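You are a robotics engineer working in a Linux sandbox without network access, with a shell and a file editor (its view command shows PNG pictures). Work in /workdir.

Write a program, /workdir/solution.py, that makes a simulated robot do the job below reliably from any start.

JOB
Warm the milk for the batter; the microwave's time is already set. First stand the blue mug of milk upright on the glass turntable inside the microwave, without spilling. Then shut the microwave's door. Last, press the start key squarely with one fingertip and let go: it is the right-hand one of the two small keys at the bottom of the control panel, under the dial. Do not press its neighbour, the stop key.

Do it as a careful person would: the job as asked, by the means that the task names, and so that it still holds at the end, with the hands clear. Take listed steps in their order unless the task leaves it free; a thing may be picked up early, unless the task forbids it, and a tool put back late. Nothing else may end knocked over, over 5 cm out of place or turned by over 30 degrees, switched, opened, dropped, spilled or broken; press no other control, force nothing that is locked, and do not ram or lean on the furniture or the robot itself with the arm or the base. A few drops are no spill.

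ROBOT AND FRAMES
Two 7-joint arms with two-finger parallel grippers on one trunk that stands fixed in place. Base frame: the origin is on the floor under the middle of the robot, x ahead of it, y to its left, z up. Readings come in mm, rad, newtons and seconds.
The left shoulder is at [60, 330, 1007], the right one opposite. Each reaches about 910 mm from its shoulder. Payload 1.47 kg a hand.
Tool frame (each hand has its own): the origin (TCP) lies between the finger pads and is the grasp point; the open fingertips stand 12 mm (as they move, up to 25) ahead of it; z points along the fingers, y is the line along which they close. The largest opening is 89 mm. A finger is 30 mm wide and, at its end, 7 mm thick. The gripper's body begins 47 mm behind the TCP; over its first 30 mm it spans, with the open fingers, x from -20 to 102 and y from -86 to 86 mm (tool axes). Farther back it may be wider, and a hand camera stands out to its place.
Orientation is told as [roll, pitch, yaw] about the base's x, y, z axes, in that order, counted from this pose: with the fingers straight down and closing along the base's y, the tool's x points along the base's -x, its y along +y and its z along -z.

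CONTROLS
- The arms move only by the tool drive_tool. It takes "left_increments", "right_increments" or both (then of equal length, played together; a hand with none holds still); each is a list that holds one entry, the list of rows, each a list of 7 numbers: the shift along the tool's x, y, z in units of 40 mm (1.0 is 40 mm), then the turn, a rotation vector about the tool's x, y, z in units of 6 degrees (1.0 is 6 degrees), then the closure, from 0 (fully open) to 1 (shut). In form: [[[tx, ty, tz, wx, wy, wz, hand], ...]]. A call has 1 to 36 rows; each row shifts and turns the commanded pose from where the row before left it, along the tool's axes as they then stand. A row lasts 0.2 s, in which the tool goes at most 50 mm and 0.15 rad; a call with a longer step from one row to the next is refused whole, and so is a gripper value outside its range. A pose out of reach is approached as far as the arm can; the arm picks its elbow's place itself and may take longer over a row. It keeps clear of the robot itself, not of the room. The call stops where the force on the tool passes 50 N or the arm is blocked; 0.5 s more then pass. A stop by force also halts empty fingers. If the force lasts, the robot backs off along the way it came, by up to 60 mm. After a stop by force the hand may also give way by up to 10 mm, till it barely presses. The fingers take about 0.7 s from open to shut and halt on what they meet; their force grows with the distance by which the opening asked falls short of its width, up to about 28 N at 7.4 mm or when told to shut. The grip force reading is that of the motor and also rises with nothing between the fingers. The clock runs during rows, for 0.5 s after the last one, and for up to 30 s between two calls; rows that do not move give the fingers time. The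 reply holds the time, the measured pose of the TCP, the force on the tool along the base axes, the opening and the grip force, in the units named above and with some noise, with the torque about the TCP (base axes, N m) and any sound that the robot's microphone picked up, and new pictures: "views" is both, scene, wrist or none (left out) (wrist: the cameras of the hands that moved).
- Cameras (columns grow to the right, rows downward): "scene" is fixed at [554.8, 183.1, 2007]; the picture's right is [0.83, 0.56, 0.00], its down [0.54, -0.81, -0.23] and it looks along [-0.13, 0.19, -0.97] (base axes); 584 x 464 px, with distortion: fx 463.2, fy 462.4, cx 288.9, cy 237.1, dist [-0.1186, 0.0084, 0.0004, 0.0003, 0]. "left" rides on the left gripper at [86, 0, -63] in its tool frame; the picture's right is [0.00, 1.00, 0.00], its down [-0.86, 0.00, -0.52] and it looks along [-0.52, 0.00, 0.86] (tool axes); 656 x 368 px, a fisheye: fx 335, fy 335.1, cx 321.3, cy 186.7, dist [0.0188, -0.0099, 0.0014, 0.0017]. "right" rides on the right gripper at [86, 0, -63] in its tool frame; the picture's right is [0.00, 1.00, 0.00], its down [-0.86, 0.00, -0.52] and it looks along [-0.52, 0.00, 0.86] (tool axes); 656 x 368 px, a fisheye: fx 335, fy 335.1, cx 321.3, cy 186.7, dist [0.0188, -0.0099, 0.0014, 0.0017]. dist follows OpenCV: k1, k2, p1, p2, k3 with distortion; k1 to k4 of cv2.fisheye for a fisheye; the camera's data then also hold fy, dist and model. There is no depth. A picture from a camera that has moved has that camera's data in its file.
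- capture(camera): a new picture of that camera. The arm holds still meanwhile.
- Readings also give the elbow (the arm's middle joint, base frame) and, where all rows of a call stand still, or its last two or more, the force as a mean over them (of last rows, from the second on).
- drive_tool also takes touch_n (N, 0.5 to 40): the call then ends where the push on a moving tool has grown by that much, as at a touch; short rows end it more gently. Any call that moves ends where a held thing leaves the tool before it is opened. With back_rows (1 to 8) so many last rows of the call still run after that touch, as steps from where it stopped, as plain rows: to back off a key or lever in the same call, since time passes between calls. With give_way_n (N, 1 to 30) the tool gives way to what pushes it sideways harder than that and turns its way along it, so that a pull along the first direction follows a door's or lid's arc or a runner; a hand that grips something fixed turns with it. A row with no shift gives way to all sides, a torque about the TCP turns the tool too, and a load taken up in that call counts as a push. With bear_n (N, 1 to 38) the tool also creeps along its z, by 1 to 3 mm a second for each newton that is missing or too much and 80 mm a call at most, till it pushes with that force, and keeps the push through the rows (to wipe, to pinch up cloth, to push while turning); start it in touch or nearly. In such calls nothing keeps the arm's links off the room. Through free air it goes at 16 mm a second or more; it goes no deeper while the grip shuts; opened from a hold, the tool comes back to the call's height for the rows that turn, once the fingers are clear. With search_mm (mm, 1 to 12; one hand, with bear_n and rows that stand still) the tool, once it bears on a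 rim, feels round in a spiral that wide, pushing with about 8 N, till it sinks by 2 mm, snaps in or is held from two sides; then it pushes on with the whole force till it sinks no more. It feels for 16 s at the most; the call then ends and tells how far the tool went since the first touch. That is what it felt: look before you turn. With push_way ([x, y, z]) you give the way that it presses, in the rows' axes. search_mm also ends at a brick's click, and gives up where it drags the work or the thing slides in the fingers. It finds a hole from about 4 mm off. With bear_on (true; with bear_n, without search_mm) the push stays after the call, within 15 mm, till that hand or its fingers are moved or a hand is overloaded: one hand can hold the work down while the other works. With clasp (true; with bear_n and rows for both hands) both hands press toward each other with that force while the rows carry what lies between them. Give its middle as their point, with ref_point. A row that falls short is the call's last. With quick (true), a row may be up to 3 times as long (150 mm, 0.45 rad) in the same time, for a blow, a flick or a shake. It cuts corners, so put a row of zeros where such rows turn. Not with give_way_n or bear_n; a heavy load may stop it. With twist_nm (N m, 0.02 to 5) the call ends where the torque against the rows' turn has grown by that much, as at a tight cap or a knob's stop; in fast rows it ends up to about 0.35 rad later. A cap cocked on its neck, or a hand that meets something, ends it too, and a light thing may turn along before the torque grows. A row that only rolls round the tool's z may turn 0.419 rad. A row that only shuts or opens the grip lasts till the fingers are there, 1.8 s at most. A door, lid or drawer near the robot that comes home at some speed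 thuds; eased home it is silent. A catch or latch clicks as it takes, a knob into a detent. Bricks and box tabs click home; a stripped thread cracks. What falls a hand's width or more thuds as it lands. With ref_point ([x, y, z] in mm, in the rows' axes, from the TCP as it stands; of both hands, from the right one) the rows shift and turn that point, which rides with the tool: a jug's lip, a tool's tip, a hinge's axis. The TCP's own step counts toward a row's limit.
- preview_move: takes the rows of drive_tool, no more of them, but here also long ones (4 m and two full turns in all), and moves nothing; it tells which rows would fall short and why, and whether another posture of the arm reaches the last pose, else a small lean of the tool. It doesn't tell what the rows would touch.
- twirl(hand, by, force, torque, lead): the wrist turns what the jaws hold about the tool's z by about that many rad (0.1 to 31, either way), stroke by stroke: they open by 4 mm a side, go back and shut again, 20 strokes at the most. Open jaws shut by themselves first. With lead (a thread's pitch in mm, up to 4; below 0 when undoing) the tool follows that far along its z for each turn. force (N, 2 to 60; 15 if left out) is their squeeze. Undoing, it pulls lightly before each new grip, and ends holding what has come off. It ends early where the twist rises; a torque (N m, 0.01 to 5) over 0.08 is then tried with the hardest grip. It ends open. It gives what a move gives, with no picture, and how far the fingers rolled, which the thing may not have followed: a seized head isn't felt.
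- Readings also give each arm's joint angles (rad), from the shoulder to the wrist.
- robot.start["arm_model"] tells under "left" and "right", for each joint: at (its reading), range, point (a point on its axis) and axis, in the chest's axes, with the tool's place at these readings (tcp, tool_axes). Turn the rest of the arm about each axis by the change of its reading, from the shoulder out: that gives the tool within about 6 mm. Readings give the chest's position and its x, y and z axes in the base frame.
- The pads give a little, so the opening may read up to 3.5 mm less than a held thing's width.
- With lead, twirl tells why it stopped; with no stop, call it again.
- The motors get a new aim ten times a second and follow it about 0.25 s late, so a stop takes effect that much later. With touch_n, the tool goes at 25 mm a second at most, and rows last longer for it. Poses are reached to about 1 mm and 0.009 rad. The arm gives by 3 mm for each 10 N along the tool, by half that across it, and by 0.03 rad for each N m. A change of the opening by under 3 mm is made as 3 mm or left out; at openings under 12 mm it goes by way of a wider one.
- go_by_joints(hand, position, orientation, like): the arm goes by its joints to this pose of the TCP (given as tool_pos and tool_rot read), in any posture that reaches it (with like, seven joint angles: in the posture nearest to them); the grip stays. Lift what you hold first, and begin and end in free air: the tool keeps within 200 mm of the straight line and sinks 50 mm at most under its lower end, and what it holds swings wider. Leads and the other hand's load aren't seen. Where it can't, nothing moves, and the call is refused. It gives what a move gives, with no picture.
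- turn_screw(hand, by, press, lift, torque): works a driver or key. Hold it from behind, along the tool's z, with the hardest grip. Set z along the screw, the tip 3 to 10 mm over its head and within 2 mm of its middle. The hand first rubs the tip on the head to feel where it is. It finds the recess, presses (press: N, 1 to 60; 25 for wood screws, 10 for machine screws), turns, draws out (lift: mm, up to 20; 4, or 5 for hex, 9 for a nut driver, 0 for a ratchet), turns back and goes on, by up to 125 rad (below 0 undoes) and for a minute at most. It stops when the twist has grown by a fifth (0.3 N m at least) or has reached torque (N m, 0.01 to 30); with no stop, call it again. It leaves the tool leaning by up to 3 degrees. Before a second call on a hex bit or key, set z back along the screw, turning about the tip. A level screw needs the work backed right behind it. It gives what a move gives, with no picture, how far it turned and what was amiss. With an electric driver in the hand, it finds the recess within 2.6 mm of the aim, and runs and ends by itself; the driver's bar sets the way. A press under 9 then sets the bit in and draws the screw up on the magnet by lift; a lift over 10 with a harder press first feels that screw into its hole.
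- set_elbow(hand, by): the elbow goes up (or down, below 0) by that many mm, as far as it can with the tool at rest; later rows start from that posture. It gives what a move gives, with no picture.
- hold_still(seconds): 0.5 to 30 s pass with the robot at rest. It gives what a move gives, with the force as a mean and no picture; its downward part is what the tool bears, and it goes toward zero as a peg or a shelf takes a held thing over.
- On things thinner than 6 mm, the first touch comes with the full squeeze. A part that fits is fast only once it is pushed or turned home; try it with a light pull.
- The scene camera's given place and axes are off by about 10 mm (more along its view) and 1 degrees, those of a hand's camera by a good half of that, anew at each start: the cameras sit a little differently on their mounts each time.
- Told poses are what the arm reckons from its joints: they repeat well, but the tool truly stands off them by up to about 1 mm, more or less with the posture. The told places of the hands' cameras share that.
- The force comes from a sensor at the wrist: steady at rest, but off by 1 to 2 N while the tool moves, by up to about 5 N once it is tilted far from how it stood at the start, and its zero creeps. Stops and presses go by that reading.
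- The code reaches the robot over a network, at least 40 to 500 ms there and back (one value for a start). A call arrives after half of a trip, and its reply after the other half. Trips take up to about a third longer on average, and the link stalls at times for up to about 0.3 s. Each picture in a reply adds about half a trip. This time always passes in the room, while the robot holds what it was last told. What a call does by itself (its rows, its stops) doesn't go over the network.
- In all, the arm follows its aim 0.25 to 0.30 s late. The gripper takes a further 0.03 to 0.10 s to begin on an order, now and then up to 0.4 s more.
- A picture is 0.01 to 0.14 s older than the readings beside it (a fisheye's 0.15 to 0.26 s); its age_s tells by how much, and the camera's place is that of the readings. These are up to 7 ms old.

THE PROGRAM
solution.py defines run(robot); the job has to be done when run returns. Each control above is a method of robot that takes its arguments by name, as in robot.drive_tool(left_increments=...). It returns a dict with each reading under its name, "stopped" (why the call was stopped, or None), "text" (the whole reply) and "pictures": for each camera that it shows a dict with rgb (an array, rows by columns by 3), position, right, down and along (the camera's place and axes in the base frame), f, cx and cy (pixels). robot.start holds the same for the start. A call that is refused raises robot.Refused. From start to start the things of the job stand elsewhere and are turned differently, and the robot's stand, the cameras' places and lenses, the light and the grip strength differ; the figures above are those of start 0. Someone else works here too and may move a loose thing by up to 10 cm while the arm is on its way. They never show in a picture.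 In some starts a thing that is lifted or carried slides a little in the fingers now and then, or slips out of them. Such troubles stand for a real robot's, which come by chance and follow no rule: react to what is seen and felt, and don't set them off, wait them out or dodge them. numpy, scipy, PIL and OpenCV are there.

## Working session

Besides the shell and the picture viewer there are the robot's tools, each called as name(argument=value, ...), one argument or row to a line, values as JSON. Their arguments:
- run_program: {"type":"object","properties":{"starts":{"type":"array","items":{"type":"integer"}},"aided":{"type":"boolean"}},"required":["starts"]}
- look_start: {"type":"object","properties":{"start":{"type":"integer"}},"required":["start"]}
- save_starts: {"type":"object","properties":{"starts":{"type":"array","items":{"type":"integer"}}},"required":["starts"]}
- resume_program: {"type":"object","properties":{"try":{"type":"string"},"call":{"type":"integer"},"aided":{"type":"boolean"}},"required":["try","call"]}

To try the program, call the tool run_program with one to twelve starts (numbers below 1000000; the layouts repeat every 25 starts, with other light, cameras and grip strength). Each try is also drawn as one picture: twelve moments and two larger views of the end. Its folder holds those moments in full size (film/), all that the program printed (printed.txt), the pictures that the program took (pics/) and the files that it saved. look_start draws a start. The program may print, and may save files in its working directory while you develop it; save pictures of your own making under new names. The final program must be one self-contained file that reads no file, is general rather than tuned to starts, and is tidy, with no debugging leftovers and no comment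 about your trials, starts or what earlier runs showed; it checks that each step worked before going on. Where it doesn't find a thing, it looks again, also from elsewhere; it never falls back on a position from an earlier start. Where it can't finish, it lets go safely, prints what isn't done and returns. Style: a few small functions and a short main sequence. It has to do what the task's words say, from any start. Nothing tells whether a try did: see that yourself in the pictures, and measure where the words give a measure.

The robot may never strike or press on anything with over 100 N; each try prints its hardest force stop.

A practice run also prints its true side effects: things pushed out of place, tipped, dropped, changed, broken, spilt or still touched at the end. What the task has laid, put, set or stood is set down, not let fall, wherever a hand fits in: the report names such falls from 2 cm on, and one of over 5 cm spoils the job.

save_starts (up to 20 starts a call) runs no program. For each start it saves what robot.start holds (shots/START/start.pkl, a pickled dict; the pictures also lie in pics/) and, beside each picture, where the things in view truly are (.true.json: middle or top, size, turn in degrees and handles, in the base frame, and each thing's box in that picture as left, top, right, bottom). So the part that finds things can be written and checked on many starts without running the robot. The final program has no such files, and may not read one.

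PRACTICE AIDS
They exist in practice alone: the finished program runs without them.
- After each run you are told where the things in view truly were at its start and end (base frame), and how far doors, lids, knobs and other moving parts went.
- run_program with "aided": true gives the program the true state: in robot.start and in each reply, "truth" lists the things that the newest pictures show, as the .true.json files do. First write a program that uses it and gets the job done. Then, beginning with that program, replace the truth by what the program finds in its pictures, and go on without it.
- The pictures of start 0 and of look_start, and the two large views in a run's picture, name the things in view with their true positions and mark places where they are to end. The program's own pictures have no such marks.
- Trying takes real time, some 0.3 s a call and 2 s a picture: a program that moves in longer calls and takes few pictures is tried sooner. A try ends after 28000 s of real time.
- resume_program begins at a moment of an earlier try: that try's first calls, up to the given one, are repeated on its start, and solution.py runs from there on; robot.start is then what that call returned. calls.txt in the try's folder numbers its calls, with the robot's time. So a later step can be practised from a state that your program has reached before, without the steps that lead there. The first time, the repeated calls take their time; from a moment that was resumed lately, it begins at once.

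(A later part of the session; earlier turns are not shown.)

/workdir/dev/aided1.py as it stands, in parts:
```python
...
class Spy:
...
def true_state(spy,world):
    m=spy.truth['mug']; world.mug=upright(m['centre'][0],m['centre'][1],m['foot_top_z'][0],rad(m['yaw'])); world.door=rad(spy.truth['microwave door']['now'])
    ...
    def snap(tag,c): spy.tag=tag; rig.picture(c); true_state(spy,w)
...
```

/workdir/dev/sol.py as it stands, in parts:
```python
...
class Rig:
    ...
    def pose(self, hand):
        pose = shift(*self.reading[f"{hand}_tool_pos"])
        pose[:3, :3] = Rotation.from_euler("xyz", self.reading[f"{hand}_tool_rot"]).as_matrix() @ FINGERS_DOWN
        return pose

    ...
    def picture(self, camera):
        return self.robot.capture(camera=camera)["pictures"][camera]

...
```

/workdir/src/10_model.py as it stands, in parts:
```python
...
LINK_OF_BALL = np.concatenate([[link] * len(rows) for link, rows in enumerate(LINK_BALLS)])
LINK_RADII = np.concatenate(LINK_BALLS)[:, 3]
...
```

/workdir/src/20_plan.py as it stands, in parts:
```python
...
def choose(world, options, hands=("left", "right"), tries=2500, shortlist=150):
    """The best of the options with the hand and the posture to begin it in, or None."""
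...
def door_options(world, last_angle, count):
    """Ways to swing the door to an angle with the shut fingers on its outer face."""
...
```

```bash
cd /workdir && cat dev/aided1.py dev/build.sh dev/common.py dev/kin0.py dev/mont.py; ls runs/006_start0 runs/006_start0/pics
```

```text
import pickle, time
np.set_printoptions(precision=2,suppress=True,linewidth=170)
LOG=[]
class Spy:
    def __init__(s,r): s.r=r; s.start=r.start; s.Refused=r.Refused; s.truth={}; s.tag=''; s.take(r.start); LOG.append(('start','',{},r.start))
    def take(s,rep):
        for t in rep.get('truth',[]): s.truth[t['name']]=t
    def __getattr__(s,n):
        def f(**k):
            try: rep=getattr(s.r,n)(**k)
            except s.Refused as e: print('REFUSED',n,e); raise
            s.take(rep); LOG.append((n,s.tag,k,rep))
            if 't' in rep and n!='capture':
                h=k.get('hand') or ('left' if 'left_increments' in k else 'right')
                extra=[l for l in rep['text'].split('\n') if not l.startswith(('left_','right_','chest','t:','right joints allow','left joints allow'))]
                d=np.array(rep[h+'_joint angles'])-k['like'] if n=='go_by_joints' else None
                if d is None or abs(d).max()>.15 or extra: print(' ',len(LOG)-1,n[:5],h[0],'t',rep['t'],rep[h+'_tool_pos'],'F',rep[h+'_contact_force'],'gap',rep[h+'_finger_gap'],'' if d is None else d,extra)
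            return rep
        return f
def true_state(spy,world):
    m=spy.truth['mug']; world.mug=upright(m['centre'][0],m['centre'][1],m['foot_top_z'][0],rad(m['yaw'])); world.door=rad(spy.truth['microwave door']['now'])
def look(rig,world,tag,target,dist,el,hands=('left','right'),heading=0):
    p=choose(world,view_options(world,target,dist,rad(el),200,heading),hands,tries=800,shortlist=30)
    print('look',tag,p and (p.hand,round(p.cost,2)))
    if p and rig.begin(world,p):
        rig.robot.tag=tag; rig.picture(p.hand); true_state(rig.robot,world); return p.hand
def run(robot):
    spy=Spy(robot); rig=Rig(spy); T=spy.truth
    p=np.array(T['microwave door']['pivot'][:2]); d=np.array(T['microwave start button']['centre'][:2])-p
    cam=robot.start['pictures']['scene']['position']
    w=World(upright(*p,0,np.arctan2(d[1],d[0])-np.arctan2(-453.4,-1.2)),0,None,rig.q,{},np.vstack([TRUNK,[box(*[(c-60,c+60) for c in cam])]]))
    true_state(spy,w); w.rest={h:rest_posture(w,h) for h in SIDE}
    def snap(tag,c): spy.tag=tag; rig.picture(c); true_state(spy,w)
    try:
        for h in SIDE: rig.rest(w,h)
        snap('rest','scene')
        look(rig,w,'survey',(15,-260,1040),450,30)
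        for k in range(5):
            m=np.linalg.inv(w.oven)@w.mug
            look(rig,w,'mugtop',m[:3,3]+[0,0,60],260,58)
            way=draw_insertions(w,500); p=len(way['x']) and choose(w,carry_options(w,way)); inside=bool(p)
            if not p or p.cost>3.5:
                way=draw_regrasps(w,1000); p=choose(w,carry_options(w,way)); inside=False
            h=p.hand; print('carry',inside,h,round(p.cost,2),{k:round(float(v[p.index]),2) for k,v in way.items()})
            old=w.mug
            if not rig.begin(w,p): print('no way'); continue
            snap('pregrasp',h)
            if np.linalg.norm(old[:3,3]-w.mug[:3,3])>2: print('MUG MOVED',w.mug[:3,3]-old[:3,3]); continue
            tr,al=follow(h,rig.q[h][None],p.path[None]); print('alive',al)
            rig.drive(h,p.path[:GRASP+1],touch_n=8); rig.grip(h,1.); snap('held',h)
            if abs(rig.gap(h)-76)>5: print('MISSED'); return
            rig.drive(h,p.path[GRASP+1],4); snap('lifted',h)
            rig.drive(h,p.path[GRASP+2:GRASP+18]); snap('front',h)
            rig.drive(h,p.path[GRASP+18:RELEASE]); snap('hover',h)
            if len(al): print('posture err',rig.q[h]-tr[0,RELEASE-1])
            rig.drive(h,shift(z=-8)@p.path[RELEASE],1.2,touch_n=3)
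            rig.grip(h,0.); rig.drive(h,p.path[RELEASE+1:]); snap('left',h); snap('left','scene')
            print('mug',spy.truth['mug'])
            if inside: break
        look(rig,w,'inside',TURNTABLE+[0,0,45],400,20,(h,))
        for last in (rad(45),0):
            p=choose(w,door_options(w,last,500))
            if p is None: print('no door plan'); return
            h=p.hand; print('door',h,p.cost,rig.begin(w,p,1.))
            s=rig.drive(h,p.path[:-2],touch_n=12)
            if last==0:
                rig.drive(h,w.oven@shift(14)@np.linalg.inv(w.oven)@p.path[-3],1.2,touch_n=30)
            rig.drive(h,p.path[-1]); snap('door','scene'); snap('door',h); print('door',spy.truth['microwave door']['now'])
        rig.grip(h,0.)
        look(rig,w,'shut',(0,-330,1060),380,25)
        p=choose(w,key_options(w,300)); h=p.hand; print('key',h,p.cost,rig.begin(w,p))
        print(rig.q[h]-p.start); snap('prekey',h)
        rig.drive(h,w.oven@shift(-4)@np.linalg.inv(w.oven)@p.path[-1],4)
        rig.drive(h,w.oven@shift(8)@np.linalg.inv(w.oven)@p.path[-1],.6,touch_n=7); snap('key',h)
        rig.drive(h,p.path[0],6); print(rig.q[h]-p.start); snap('postkey',h)
        look(rig,w,'running',(0,-330,1060),380,25,(h,)); snap('running','scene')
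        rig.rest(w,h)
    finally:
        pickle.dump(LOG,open('log.pkl','wb'))
#!/bin/bash
# build.sh [extra files]: concatenates src into dev/sol.py and solution.py
cd /workdir; cat src/*.py > dev/sol.py; cat dev/sol.py "$@" > solution.py
import pickle,numpy as np,cv2,json
np.set_printoptions(precision=1,suppress=True,linewidth=160)
def load(s):
    d=pickle.load(open(f'/workdir/shots/{s}/start.pkl','rb'))
    T={}
    for c in ('scene','left','right'):
        for t in json.load(open(f'/workdir/shots/{s}/pics/000_{c}.true.json'))['things']: T[t['name']]=t
    return d,T
def Rz(a): return np.array([[np.cos(a),-np.sin(a),0],[np.sin(a),np.cos(a),0],[0,0,1]])
def true_oven(T):
    """origin: door pivot (z=0), x into the oven, y to the left"""
    p=np.array(T['microwave door']['pivot'][:2]); b=np.array(T['microwave start button']['centre'][:2])
    d=b-p
    yaw=np.arctan2(d[1],d[0])-np.arctan2(-453.3,-1.2)
    yaw=(yaw+np.pi)%(2*np.pi)-np.pi
    return np.array([p[0],p[1],yaw])
def to_oven(o,p):
    p=np.array(p,float); return Rz(-o[2])@(p-np.array([o[0],o[1],0]))
def from_oven(o,p):
    p=np.array(p,float); return p@Rz(o[2]).T+np.array([o[0],o[1],0])
from common import *
from scipy.spatial.transform import Rotation as Rot
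def project(cam,P):
    P=np.asarray(P,float)-cam['position']
    x,y,z=P@cam['right'],P@cam['down'],P@cam['along']
    k=cam['dist']
    if cam['model']=='fisheye':
        r=np.hypot(x,y)+1e-9; t=np.arctan2(r,z); t2=t*t
        s=t*(1+t2*(k[0]+t2*(k[1]+t2*(k[2]+t2*k[3]))))/r
        u,v=x*s,y*s
    else:
        z=np.maximum(z,1e-3);x,y=x/z,y/z; r2=np.minimum(x*x+y*y,2.)
        s=1+r2*(k[0]+r2*(k[1]+r2*k[4]))
        u=x*s+2*k[2]*x*y+k[3]*(r2+2*x*x); v=y*s+k[2]*(r2+2*y*y)+2*k[3]*x*y
    return np.stack([cam['f']*u+cam['cx'],cam['fy']*v+cam['cy']],-1)
def poe(m,q):
    T=np.eye(4); out=[]
    for a,p,d in zip(m['axis'],m['point'],np.array(q)-m['at']):
        a=np.array(a)/np.linalg.norm(a); R=Rot.from_rotvec(a*d).as_matrix()
        S=np.eye(4); S[:3,:3]=R; S[:3,3]=p-R@p
        T=T@S; out.append(T)
    return out
if __name__=='__main__':
  for s in (0,1,7):
    d,T=load(s)
    for h in('left','right'):
        m=d['arm_model'][h]
        Ts=poe(m,np.zeros(7))
        print(h)
        for i in range(7): print(Ts[i][:3,:3]@m['point'][i]+Ts[i][:3,3],np.round(Ts[i][:3,:3]@m['axis'][i],3).tolist())
        print(Ts[6][:3,:3]@m['tcp']+Ts[6][:3,3],np.round(Ts[6][:3,:3]@np.array(m['tool_axes']).T,3).tolist())
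import sys,cv2,numpy as np
out,cols,scale=sys.argv[1],int(sys.argv[2]),float(sys.argv[3])
ims=[]
for f in sys.argv[4:]:
    im=cv2.imread(f); im=cv2.resize(im,None,fx=scale,fy=scale,interpolation=cv2.INTER_AREA if scale<1 else cv2.INTER_CUBIC)
    cv2.putText(im,'/'.join(f.split('/')[-3:]).replace('/pics','')[:-4],(4,14),0,.45,(0,255,255),1); ims.append(im)
H=max(i.shape[0] for i in ims);W=max(i.shape[1] for i in ims)
ims=[np.pad(i,((0,H-i.shape[0]),(0,W-i.shape[1]),(0,0))) for i in ims]
while len(ims)%cols: ims.append(ims[0]*0)
cv2.imwrite(out,np.vstack([np.hstack(ims[i:i+cols]) for i in range(0,len(ims),cols)]))
runs/006_start0:
calls.txt
film
film.png
log.pkl
pics
printed.txt
solution.py

runs/006_start0/pics:
000_left.json
000_left.png
000_right.json
000_right.png
000_scene.json
000_scene.png
013_scene.json
013_scene.png
018_right.json
018_right.png
022_right.json
022_right.png
035_left.json
035_left.png
039_left.json
039_left.png
041_left.json
041_left.png
047_left.json
047_left.png
050_left.json
050_left.png
056_left.json
056_left.png
057_scene.json
057_scene.png
059_left.json
059_left.png
074_scene.json
074_scene.png
075_left.json
075_left.png
086_scene.json
086_scene.png
087_left.json
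087_left.png
097_right.json
097_right.png
109_left.json
109_left.png
113_left.json
113_left.png
115_left.json
115_left.png
119_left.json
119_left.png
120_scene.json
120_scene.png
```

```bash
cd /workdir && cat runs/006_start0/printed.txt | cut -c1-220; P=runs/006_start0/pics; python dev/mont.py dev/z.png 3 1 $P/018_right.png $P/022_right.png $P/035_left.png $P/039_left.png $P/041_left.png $P/047_left.png $P/050_left.png $P/056_left.png $P/059_left.png $P/075_left.png $P/087_left.png $P/097_right.png $P/109_left.png $P/113_left.png $P/119_left.png
```

```text
look survey ('right', np.float64(0.5))
look mugtop ('right', np.float64(1.6))
carry True left 1.68 {'pitch': 0.27, 'roll': 0.0, 'back': 4.41, 'depth': 39.81, 'heading': -0.74, 'last_heading': 0.05, 'lane': -90.89, 'slant': -15.15, 'x': 194.99, 'y': -198.6, 'z': 962.0, 'cost': 0.01}
  20 go_by r t 43.6 [55.4, -329.0, 1782.9] F [0.5, -0.4, -2.7] gap 88.8 [-0.66  0.09 -0.24 -0.13 -0.66 -0.17  1.32] []
alive [0]
  28 drive l t 60.4 [796.8, 261.8, 968.5] F [-2.4, -0.6, 3.5] gap 88.8  []
  29 drive l t 62.3 [797.7, 263.8, 967.2] F [1.1, 1.9, 1.3] gap 78.4  []
  31 drive l t 65.2 [797.3, 259.9, 974.2] F [0.4, 0.1, -5.1] gap 78.4  []
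  33 drive l t 71.4 [613.3, 389.8, 976.8] F [0.5, 0.0, -5.1] gap 78.4  []
  34 drive l t 77.8 [428.8, 562.4, 975.6] F [0.7, 0.0, -5.2] gap 78.4  []
  36 drive l t 85.8 [607.0, 780.3, 1028.3] F [0.4, -0.1, -5.1] gap 78.4  []
posture err [-0.02 -0.01  0.03  0.    0.03 -0.01 -0.04]
  38 drive l t 90.0 [608.4, 780.6, 1019.2] F [0.3, -0.2, -3.6] gap 78.4  ["stopped in row 14 (left hand): the force on the tool changed by as much as was asked; the commanded pose now lies on the row's line, as far along
  39 drive l t 92.0 [607.9, 780.4, 1019.1] F [0.5, 0.0, -0.9] gap 88.8  []
  40 drive l t 98.3 [411.4, 538.9, 1050.6] F [0.5, 0.2, -1.1] gap 88.8  []
mug {'name': 'mug', 'centre': [627.0, 787.0, 1009.0], 'size': [116.0, 78.0, 95.0], 'yaw': 17.0, 'tilt': 0, 'foot_top_z': [962.0, 1057.0], 'handles': [[678.0, 802.0, 1017.0]]}
look inside ('left', np.float64(1.0))
  45 drive l t 107.0 [424.8, 520.9, 1113.7] F [0.4, 0.0, -1.2] gap 0.0  []
door left 0.6792240887495514 True
  53 drive l t 135.5 [329.2, 473.4, 1200.2] F [0.1, 0.3, -0.4] gap 0.0  []
  54 drive l t 138.3 [272.0, 470.5, 1199.6] F [0.3, 0.3, -0.3] gap 0.0  []
door 44.7
door left 0.433143112092417 True
  62 drive l t 162.1 [521.9, 550.4, 1173.4] F [-5.5, -3.4, -1.3] gap 0.0  ["stopped in row 25 (left hand): the force on the tool changed by as much as was asked; the commanded pose now lies on the row's line, as far alon
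  63 drive l t 167.5 [530.4, 558.4, 1173.6] F [-3.5, -2.5, -0.4] gap 0.0  ['heard: click', "stopped in row 23 (left hand): the force on the tool changed by as much as was asked; the commanded pose now lies on the row's l
  64 drive l t 170.2 [494.2, 518.8, 1172.0] F [0.5, 0.3, -1.0] gap 0.0  []
door -0.0
  67 drive l t 173.6 [494.2, 519.0, 1172.2] F [0.4, 0.2, -0.9] gap 88.8  []
look shut ('right', np.float64(0.81))
  78 go_by r t 198.9 [55.9, -327.5, 1782.6] F [-0.3, -0.8, -2.6] gap 88.8 [ 0.31  0.03  0.14 -0.04  0.43 -0.05 -0.73] []
key left 0.4723041595116878 True
[-0.01 -0.01  0.01  0.   -0.01 -0.01  0.  ]
  86 drive l t 214.9 [680.1, 428.0, 990.2] F [0.3, 0.2, -1.2] gap 88.8  []
  87 drive l t 220.3 [685.1, 433.4, 990.1] F [-1.8, -1.4, -0.1] gap 89.2  ['heard: click', "stopped in row 23 (left hand): the force on the tool changed by as much as was asked; the commanded pose now lies on the row's l
  89 drive l t 223.6 [666.5, 414.0, 990.8] F [0.5, 0.3, -1.1] gap 88.8  []
[-0.01 -0.01  0.01  0.01 -0.03 -0.01  0.01]
look running ('left', np.float64(0.92))
```

View /workdir/dev/z.png

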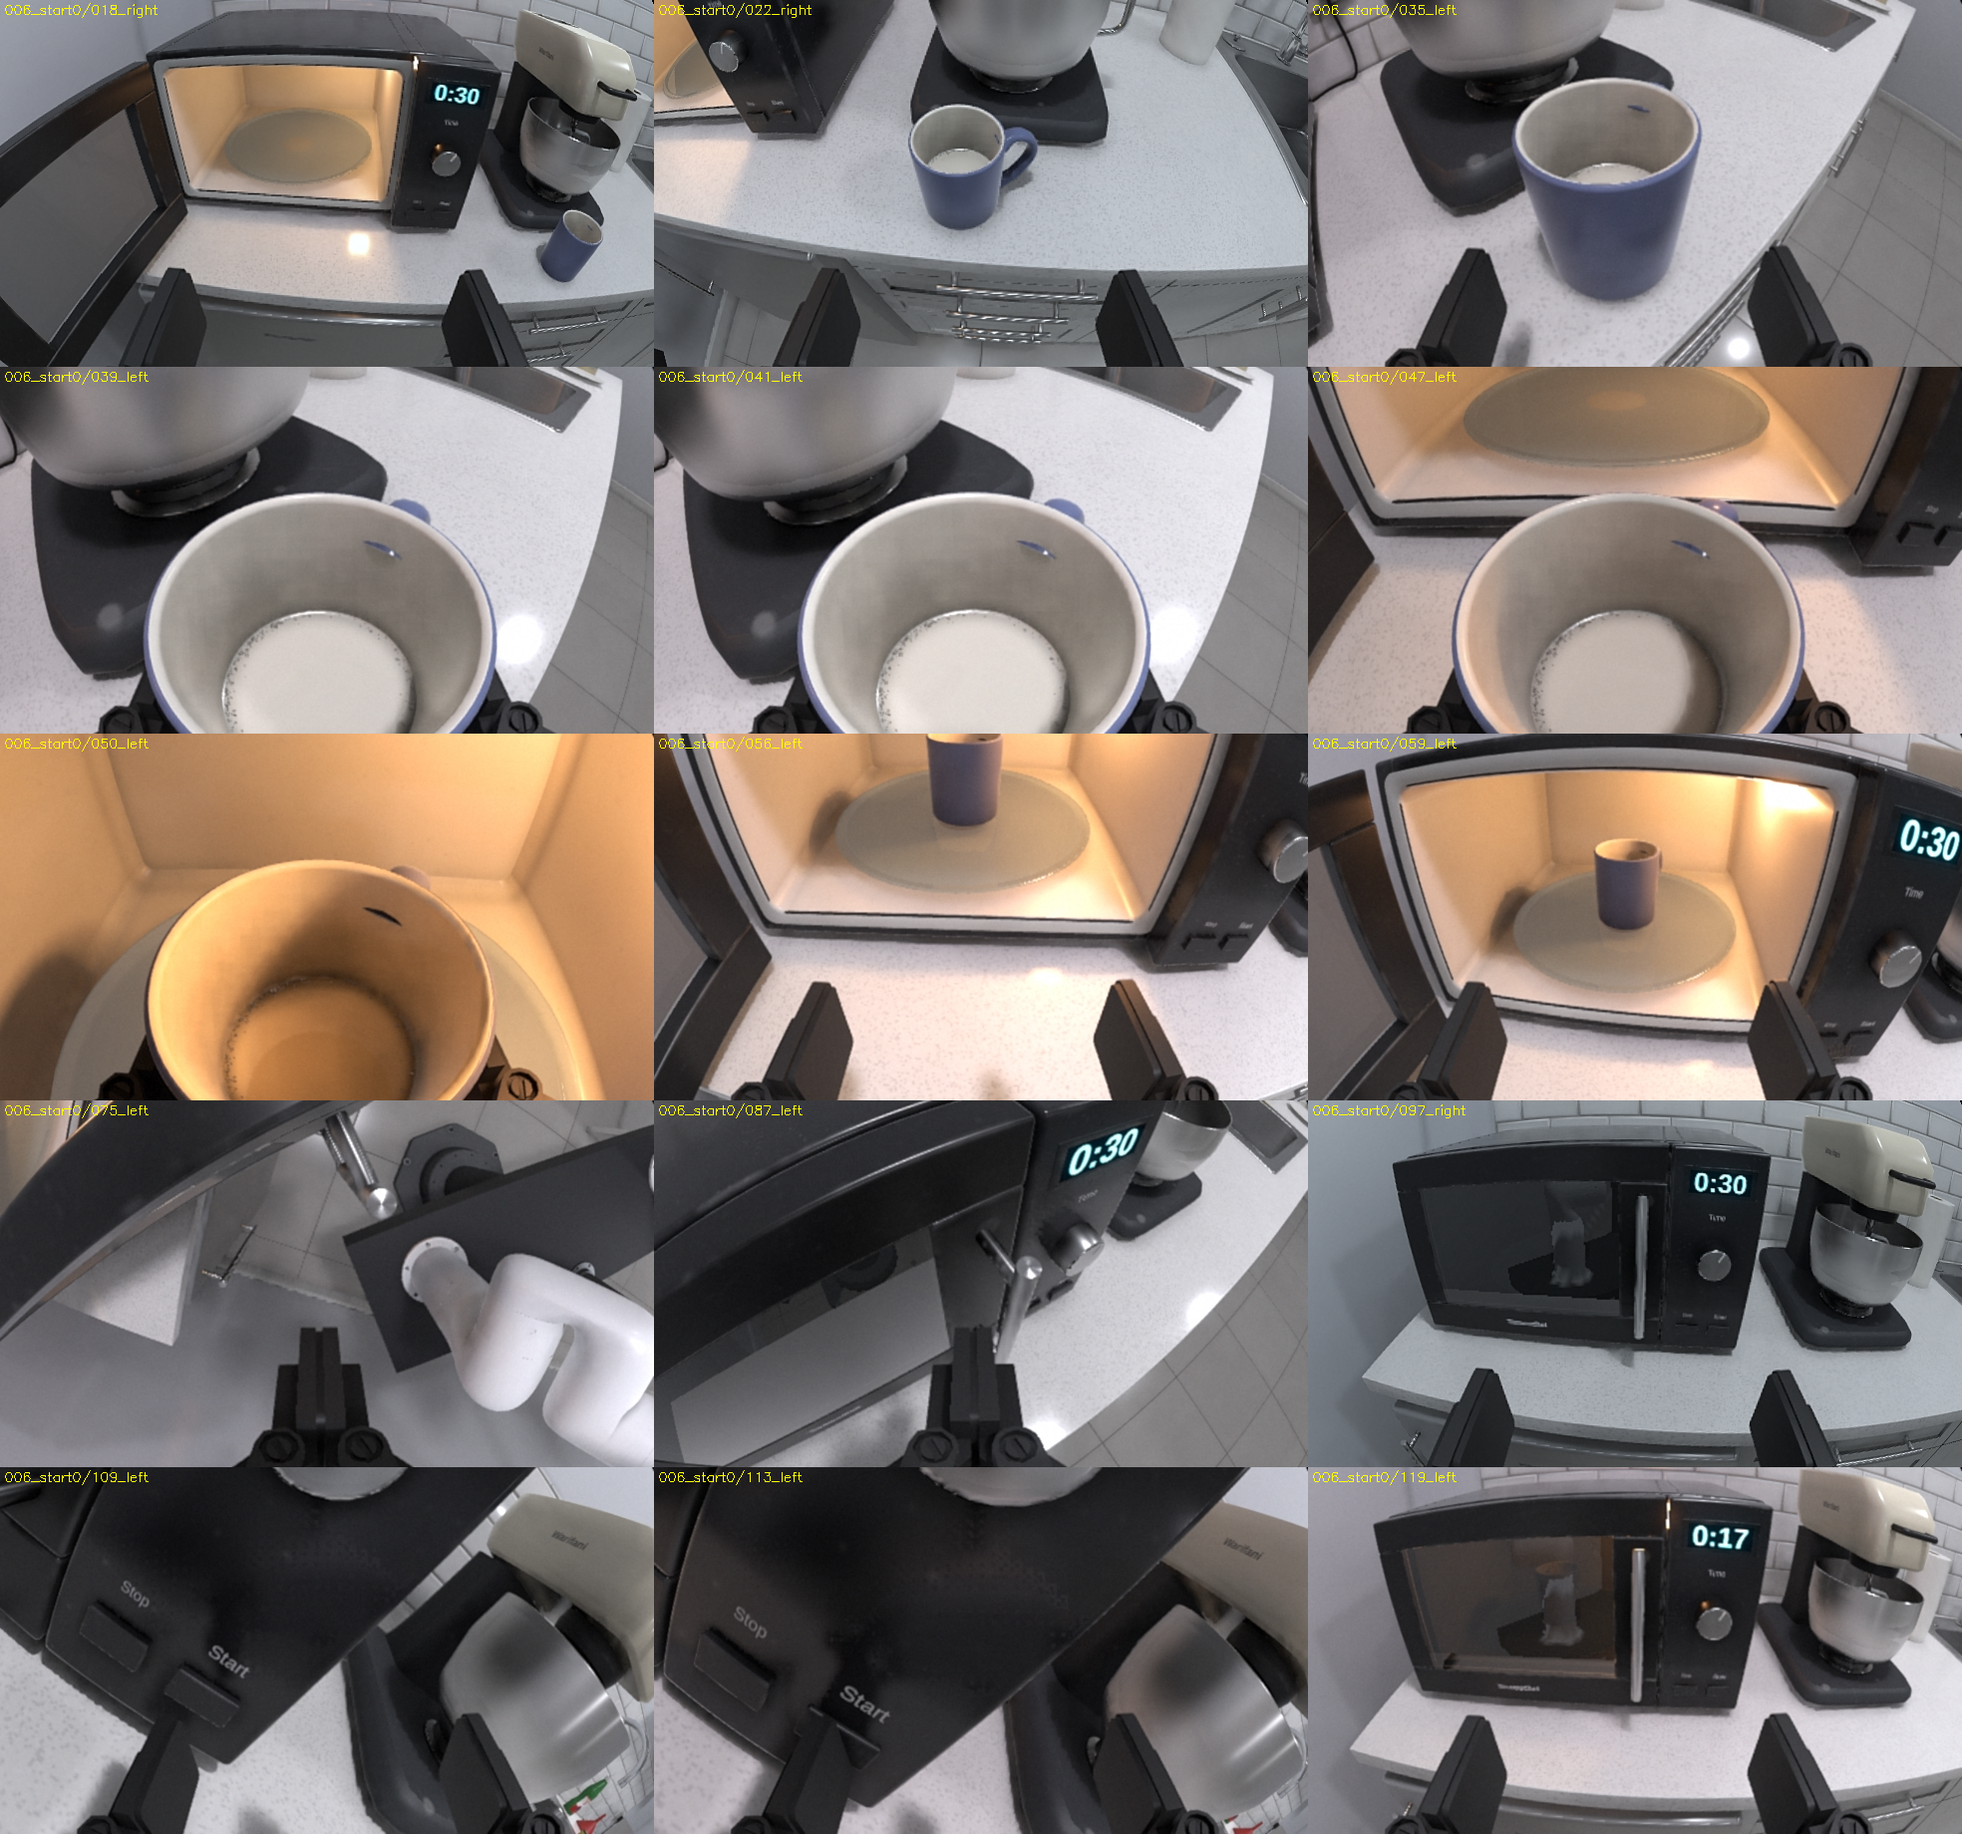

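View /workdir/runs/006_start0/film.png

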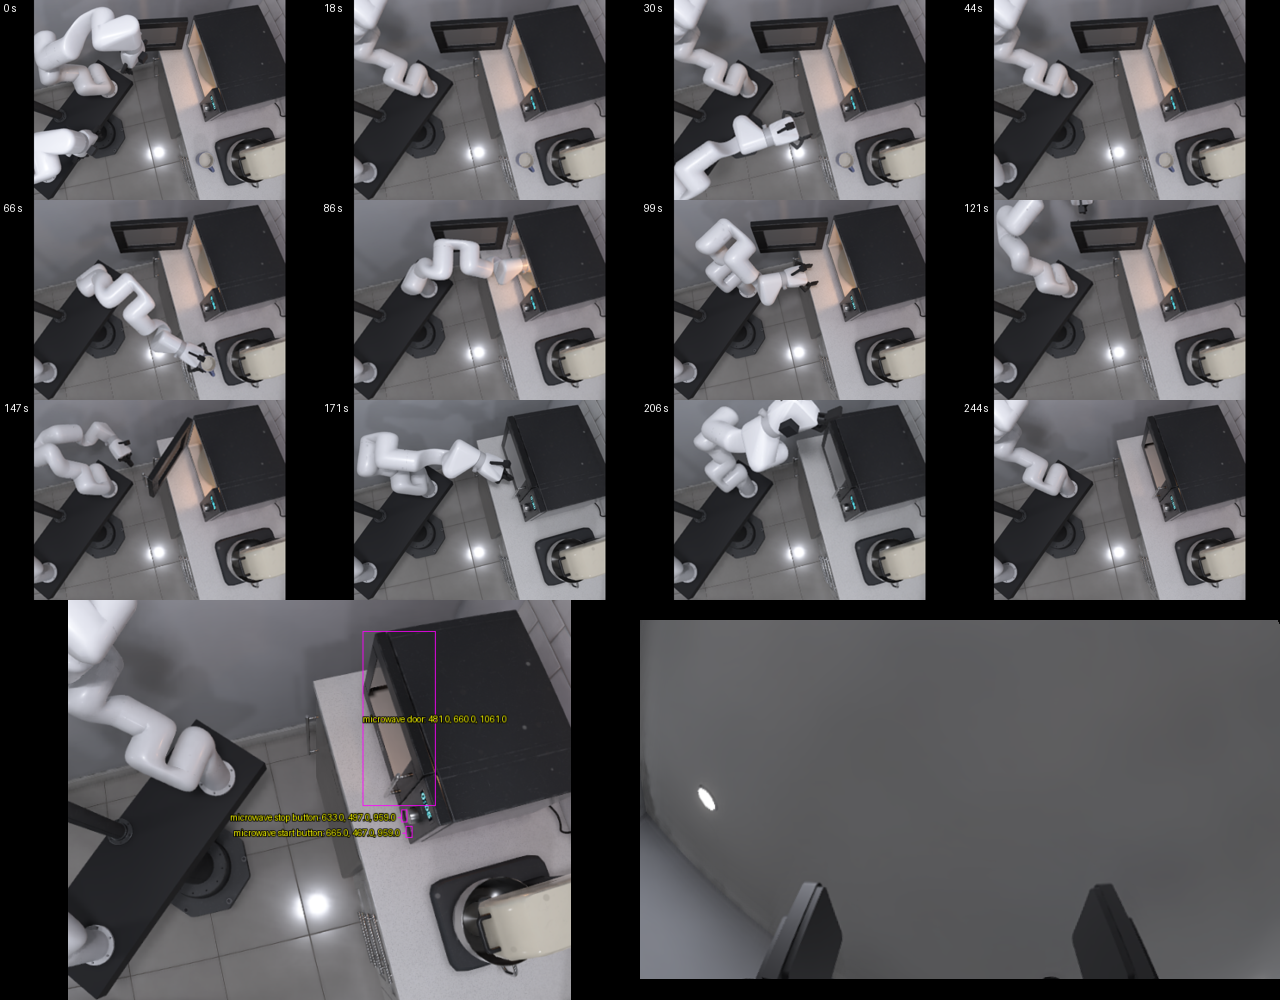

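```bash
cd /workdir && python - <<'E'
s=open('dev/aided1.py').read()
s=s.replace("""            if p is None: print('no door plan'); return
""","""            if p is None:
                print('no door plan; ignoring the column'); LINK_RADII[LINK_OF_BALL==0]-=30
                p=choose(w,door_options(w,last,500))
                if p is None: print('still none'); return
""")
s=s.replace("""def snap(tag,c): spy.tag=tag; rig.picture(c); true_state(spy,w)""","""def snap(tag,c):
        spy.tag=tag; rig.picture(c); true_state(spy,w); m=spy.truth['mug']
        if tag in('pregrasp','held','lifted','front','hover'):
            print('   ',tag,'mug in tool',(np.linalg.inv(rig.pose(c))@[*m['centre'],1])[:3],'tilt',m['tilt'],m['foot_top_z'])""")
s=s.replace("print('door',spy.truth['microwave door']['now'])","print('door',spy.truth['microwave door']['now'])\n            if s and last>0: print('door blocked'); return")
open('dev/aided1.py','w').write(s)
E
dev/build.sh dev/aided1.py
```

```text
(no output)
```

run_program(
  starts=[4,22,17,24,1,14,15,11,21,2,7,12],
  aided=true,
)

```text
start 4: the program ran to its end; ended at 94 s after 55 calls; force stops 1, the hardest at 92 N; side effects: microwave door is still touched; picture: runs/007_start4/film.png
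truly, at the start (base frame, mm): mug middle [366.0, 65.0, 957.0], turned -42.0 degrees; microwave plate top [647.0, 192.0, 962.0], turned -91.0 degrees; microwave door middle [270.0, 413.0, 1061.0], turned to 100.0 degrees (shut 0.0, open 100.0); microwave start button middle [446.0, -62.0, 959.0], slid to -0.0 (shut 0.0, open 2.0); microwave stop button middle [446.0, -18.0, 959.0], slid to -0.0 (shut 0.0, open 2.0); microwave time dial middle [437.0, -40.0, 1067.0], turned to 30.0 degrees (shut 0.0, open 330.0); microwave turntable middle [647.0, 192.0, 958.0], turned to 0.0 degrees (shut 0.0, open 90.0); stand mixer beater middle [559.0, -334.0, 1036.0], turned to -0.0 degrees (shut 0.0, open 180.0); mixer bowl middle [559.0, -352.0, 1026.0], turned -91.0 degrees; stand mixer head middle [640.0, -335.0, 1196.0], turned to -0.0 degrees (shut 0.0, open 50.0)
truly, at the end (base frame, mm): mug middle [635.0, 185.0, 1009.0], turned -41.0 degrees; microwave door middle [268.0, 395.0, 1061.0], turned to 94.7 degrees (shut 0.0, open 100.0)
truly, parts that move: microwave door turns from 0 (shut) to 100 (open) degrees: 100 at the start, 94.7 to 100 on the way, 94.7 at the end; microwave start button slides from 0 (shut) to 2 (open) mm: -0 at the start, -0 to -0 on the way, -0 at the end; microwave stop button slides from 0 (shut) to 2 (open) mm: -0 at the start, -0 to -0 on the way, -0 at the end; microwave time dial turns from 0 (shut) to 330 (open) degrees: 30 at the start, 30 to 30 on the way, 30 at the end; microwave turntable turns from 0 (shut) to 90 (open) degrees: 0 at the start, 0 to 0 on the way, 0 at the end; stand mixer beater turns from 0 (shut) to 180 (open) degrees: -0 at the start, -0 to -0 on the way, -0 at the end; stand mixer head turns from 0 (shut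) to 50 (open) degrees: -0 at the start, -0 to -0 on the way, -0 at the end
eft', np.float64(2.28))
carry True left 2.32 {'pitch': 0.16, 'roll': 0.0, 'back': 3.04, 'depth': 29.07, 'heading': -0.08, 'last_heading': 0.19, 'lane': -74.33, 'slant': -46.96, 'x': 173.69, 'y': -191.42, 'z': 962.0, 'cost': 0.23}
REFUSED go_by_joints it found no way there; nothing moved
    pregrasp mug in tool [-18.11   0.4   95.97] tilt 0 [910.0, 1005.0]
alive [0]
  26 drive l t 42.6 [363.4, 65.1, 975.4] F [-0.1, 0.5, 0.5] gap 88.8  []
  27 drive l t 44.2 [362.8, 65.1, 975.9] F [1.0, 1.0, 0.2] gap 77.2  []
    held mug in tool [-15.99  14.06  13.41] tilt 0 [910.0, 1006.0]
  29 drive l t 46.7 [363.0, 64.9, 987.7] F [0.2, 0.5, -4.2] gap 77.2  []
    lifted mug in tool [-15.93  13.77  13.16] tilt 1 [921.0, 1018.0]
  31 drive l t 49.7 [373.7, 153.8, 988.1] F [0.0, 0.2, -4.4] gap 77.2  []
    front mug in tool [-16.07  14.07  13.7 ] tilt 1 [921.0, 1018.0]
  33 drive l t 55.7 [622.6, 196.6, 1041.9] F [-0.1, 0.4, -3.8] gap 77.2  []
    hover mug in tool [-16.96  14.7   13.84] tilt 0 [975.0, 1071.0]
posture err [ 0.01 -0.   -0.01  0.   -0.01  0.    0.  ]
  35 drive l t 60.0 [622.5, 196.1, 1028.0] F [0.4, 0.6, -3.4] gap 77.2  ["stopped in row 18 (left hand): the force on the tool changed by as much as was asked; the commanded pose now lies on the row's line, as far along as the tool got"]
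  36 drive l t 61.6 [622.5, 196.2, 1027.9] F [-0.2, 0.5, 0.1] gap 88.8  []
  37 drive l t 67.3 [346.0, 137.2, 1050.6] F [-0.6, 0.6, 0.2] gap 88.8  []
mug {'name': 'mug', 'centre': [635.0, 185.0, 1009.0], 'size': [116.0, 78.0, 95.0], 'yaw': -41.0, 'tilt': 0, 'foot_top_z': [962.0, 1057.0], 'handles': [[675.0, 149.0, 1017.0]]}
look inside ('left', np.float64(1.03))
no door plan; ignoring the column
  42 drive l t 75.3 [296.8, 139.2, 1118.9] F [0.0, 0.7, -0.1] gap 0.0  []
door left 1.6339766565037872 True
  51 drive l t 92.1 [165.0, 439.0, 1195.0] F [0.0, 0.6, 0.0] gap 0.0  ['the left upper arm leant on something, up to 19 N', "stopped in row 8 (left hand): the force on the tool changed by as much as was asked; the commanded pose now lies on the row's line, as far along as the tool got"]
  52 drive l t 93.5 [165.0, 438.7, 1196.5] F [2.3, 4.6, 1.0] gap 0.0  ['the left upper arm leant on something, up to 62 N', 'hardest press of base, trunk or arm so far: 60 N', 'stops so far: 1, the hardest at 92 N', 'stopped in row 4 (left hand): the force on the tool passed its limit at 92 N (the readings are from after the stop); the commanded pose is now the measured one']
door 94.7
door blocked

start 22: the program ran to its end; ended at 137 s after 74 calls; force stops 1, the hardest at 61 N; side effects: microwave door is still touched; picture: runs/007_start22/film.png
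truly, at the start (base frame, mm): mug middle [392.0, 1.0, 957.0], turned -62.0 degrees; microwave plate top [643.0, 189.0, 962.0], turned -92.0 degrees; microwave door middle [270.0, 416.0, 1061.0], turned to 100.0 degrees (shut 0.0, open 100.0); microwave start button middle [438.0, -62.0, 959.0], slid to -0.0 (shut 0.0, open 2.0); microwave stop button middle [439.0, -18.0, 959.0], slid to -0.0 (shut 0.0, open 2.0); microwave time dial middle [429.0, -40.0, 1067.0], turned to 30.0 degrees (shut 0.0, open 330.0); stand mixer beater middle [546.0, -336.0, 1036.0], turned to -0.0 degrees (shut 0.0, open 180.0); mixer bowl middle [546.0, -354.0, 1026.0], turned -92.0 degrees; stand mixer head middle [627.0, -339.0, 1196.0], turned to -0.0 degrees (shut 0.0, open 50.0)
truly, at the end (base frame, mm): mug middle [620.0, 187.0, 1009.0], turned -54.0 degrees; microwave door middle [268.0, 397.0, 1061.0], turned to 94.1 degrees (shut 0.0, open 100.0); microwave start button middle [438.0, -62.0, 959.0], slid to -0.0 (shut 0.0, open 2.0); microwave stop button middle [439.0, -18.0, 959.0], slid to -0.0 (shut 0.0, open 2.0)
truly, parts that move: microwave door turns from 0 (shut) to 100 (open) degrees: 100 at the start, 94.1 to 100 on the way, 94.1 at the end; microwave start button slides from 0 (shut) to 2 (open) mm: -0 at the start, -0 to -0 on the way, -0 at the end; microwave stop button slides from 0 (shut) to 2 (open) mm: -0 at the start, -0 to 0.5 on the way, -0 at the end; microwave time dial turns from 0 (shut) to 330 (open) degrees: 30 at the start, 30 to 30 on the way, 30 at the end; stand mixer beater turns from 0 (shut) to 180 (open) degrees: -0 at the start, -0 to -0 on the way, -0 at the end; stand mixer head turns from 0 (shut) to 50 (open) degrees: -0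 at the start, -0 to -0 on the way, -0 at the end; top kitchen unit drawer slides from 0 (shut) to 475 (open) mm: 0 at the start, 0 to 0 on the way, 0 at the end; microwave turntable turns from 0 (shut) to 90 (open) degrees: 0 at the start, 0 to 0 on the way, 0 at the end
 78.4  ['heard: click']
    held mug in tool [-13.2   16.36  23.85] tilt 0 [910.0, 1005.0]
  40 drive r t 71.5 [386.1, 1.2, 983.8] F [-4.7, 1.0, -5.6] gap 78.4  []
    lifted mug in tool [-13.77  16.19  22.79] tilt 3 [915.0, 1016.0]
  42 drive r t 76.3 [365.7, 166.9, 990.1] F [-0.5, -0.3, -4.3] gap 78.4  []
    front mug in tool [-14.55  16.38  22.57] tilt 2 [923.0, 1021.0]
  44 drive r t 82.7 [596.8, 197.0, 1038.2] F [-0.5, 0.1, -4.2] gap 78.4  []
    hover mug in tool [-13.38  15.71  22.55] tilt 2 [971.0, 1070.0]
posture err [ 0.05 -0.02 -0.06  0.    0.01 -0.02  0.02]
  46 drive r t 87.0 [596.7, 197.2, 1028.0] F [-0.3, -0.1, -2.7] gap 78.4  ["stopped in row 16 (right hand): the force on the tool changed by as much as was asked; the commanded pose now lies on the row's line, as far along as the tool got"]
  47 drive r t 88.9 [596.7, 197.2, 1027.9] F [-0.5, 0.0, -0.2] gap 89.0  []
  48 drive r t 94.5 [337.7, 142.1, 1054.4] F [-0.4, 0.1, -0.2] gap 89.0  []
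mug {'name': 'mug', 'centre': [620.0, 187.0, 1009.0], 'size': [116.0, 78.0, 95.0], 'yaw': -54.0, 'tilt': 0, 'foot_top_z': [962.0, 1057.0], 'handles': [[651.0, 143.0, 1017.0]]}
look inside ('right', np.float64(1.21))
no door plan; ignoring the column
  62 drive l t 119.3 [55.0, 328.7, 1783.0] F [-0.2, -0.2, -0.2] gap 0.0  []
  67 go_by l t 127.1 [179.5, 522.2, 1197.6] F [-0.2, -0.2, -0.1] gap 0.0 [-0.58  0.36  0.02  0.02  0.31 -0.06 -0.5 ] []
  68 go_by l t 128.1 [180.0, 522.2, 1197.6] F [0.0, 0.1, -0.3] gap 0.0 [-0.58  0.36  0.02  0.01  0.31 -0.06 -0.5 ] []
  69 go_by l t 129.1 [179.9, 522.1, 1197.6] F [-0.1, 0.1, -0.2] gap 0.0 [-0.58  0.36  0.02  0.01  0.31 -0.06 -0.5 ] []
  70 go_by l t 130.1 [179.9, 522.1, 1197.6] F [0.0, 0.0, -0.1] gap 0.0 [-0.58  0.36  0.02  0.01  0.31 -0.06 -0.5 ] []
door left 1.5624378349712467 False
  71 drive l t 134.6 [161.7, 443.5, 1197.6] F [-0.2, 0.5, -0.2] gap 0.0  ['the left upper arm leant on something, up to 18 N', "stopped in row 9 (left hand): the force on the tool changed by as much as was asked; the commanded pose now lies on the row's line, as far along as the tool got"]
  72 drive l t 136.1 [160.8, 442.8, 1198.4] F [1.7, 3.4, 0.4] gap 0.0  ['the left upper arm leant on something, up to 39 N', 'hardest press of base, trunk or arm so far: 37 N', 'stops so far: 1, the hardest at 61 N', 'stopped in row 4 (left hand): the force on the tool passed its limit at 61 N (the readings are from after the stop); the commanded pose is now the measured one']
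door 94.1
door blocked

start 17: the program ran to its end; ended at 96 s after 51 calls; force stops 1, the hardest at 70 N; side effects: microwave door is still touched; picture: runs/007_start17/film.png
truly, at the start (base frame, mm): mug middle [417.0, 90.0, 957.0], turned 63.0 degrees; microwave plate top [672.0, 254.0, 962.0], turned -87.0 degrees; microwave door middle [282.0, 450.0, 1061.0], turned to 100.0 degrees (shut 0.0, open 100.0); microwave start button middle [488.0, -13.0, 959.0], slid to -0.0 (shut 0.0, open 2.0); microwave stop button middle [486.0, 31.0, 959.0], slid to -0.0 (shut 0.0, open 2.0); microwave time dial middle [478.0, 9.0, 1067.0], turned to 30.0 degrees (shut 0.0, open 330.0); stand mixer beater middle [618.0, -276.0, 1036.0], turned to -0.0 degrees (shut 0.0, open 180.0); mixer bowl middle [619.0, -294.0, 1026.0], turned -87.0 degrees; stand mixer head middle [699.0, -272.0, 1196.0], turned to -0.0 degrees (shut 0.0, open 50.0)
truly, at the end (base frame, mm): mug middle [662.0, 271.0, 1009.0], turned 77.0 degrees; microwave door middle [283.0, 418.0, 1061.0], turned to 90.0 degrees (shut 0.0, open 100.0); microwave stop button middle [486.0, 31.0, 959.0], slid to -0.0 (shut 0.0, open 2.0)
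truly, parts that move: microwave door turns from 0 (shut) to 100 (open) degrees: 100 at the start, 89.9 to 100 on the way, 90 at the end; microwave start button slides from 0 (shut) to 2 (open) mm: -0 at the start, -0 to -0 on the way, -0 at the end; microwave stop button slides from 0 (shut) to 2 (open) mm: -0 at the start, -0 to -0 on the way, -0 at the end; microwave time dial turns from 0 (shut) to 330 (open) degrees: 30 at the start, 30 to 30 on the way, 30 at the end; stand mixer beater turns from 0 (shut) to 180 (open) degrees: -0 at the start, -0 to -0 on the way, -0 at the end; stand mixer head turns from 0 (shut) to 50 (open) degrees: -0 at the start, -0 to -0 on the way, -0 at the end; microwave turntable turns from 0 (shut) to 90 (open) degrees: 0 at the start, 0 to 0 on the way, 0 at the end
 F [0.3, -0.2, -0.7] gap 89.0 [ 0.37  0.38 -0.19 -0.06 -0.34  0.34  0.34] []
look mugtop ('left', np.float64(1.6))
carry True left 2.05 {'pitch': 0.08, 'roll': 0.0, 'back': 3.02, 'depth': 33.56, 'heading': 0.52, 'last_heading': 0.4, 'lane': -67.23, 'slant': -34.32, 'x': 183.77, 'y': -193.88, 'z': 962.0, 'cost': 0.06}
    pregrasp mug in tool [-14.12   0.15  93.92] tilt 0 [910.0, 1005.0]
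alive [0]
  26 drive l t 44.8 [414.0, 88.4, 972.0] F [-0.4, 0.3, 0.2] gap 89.0  []
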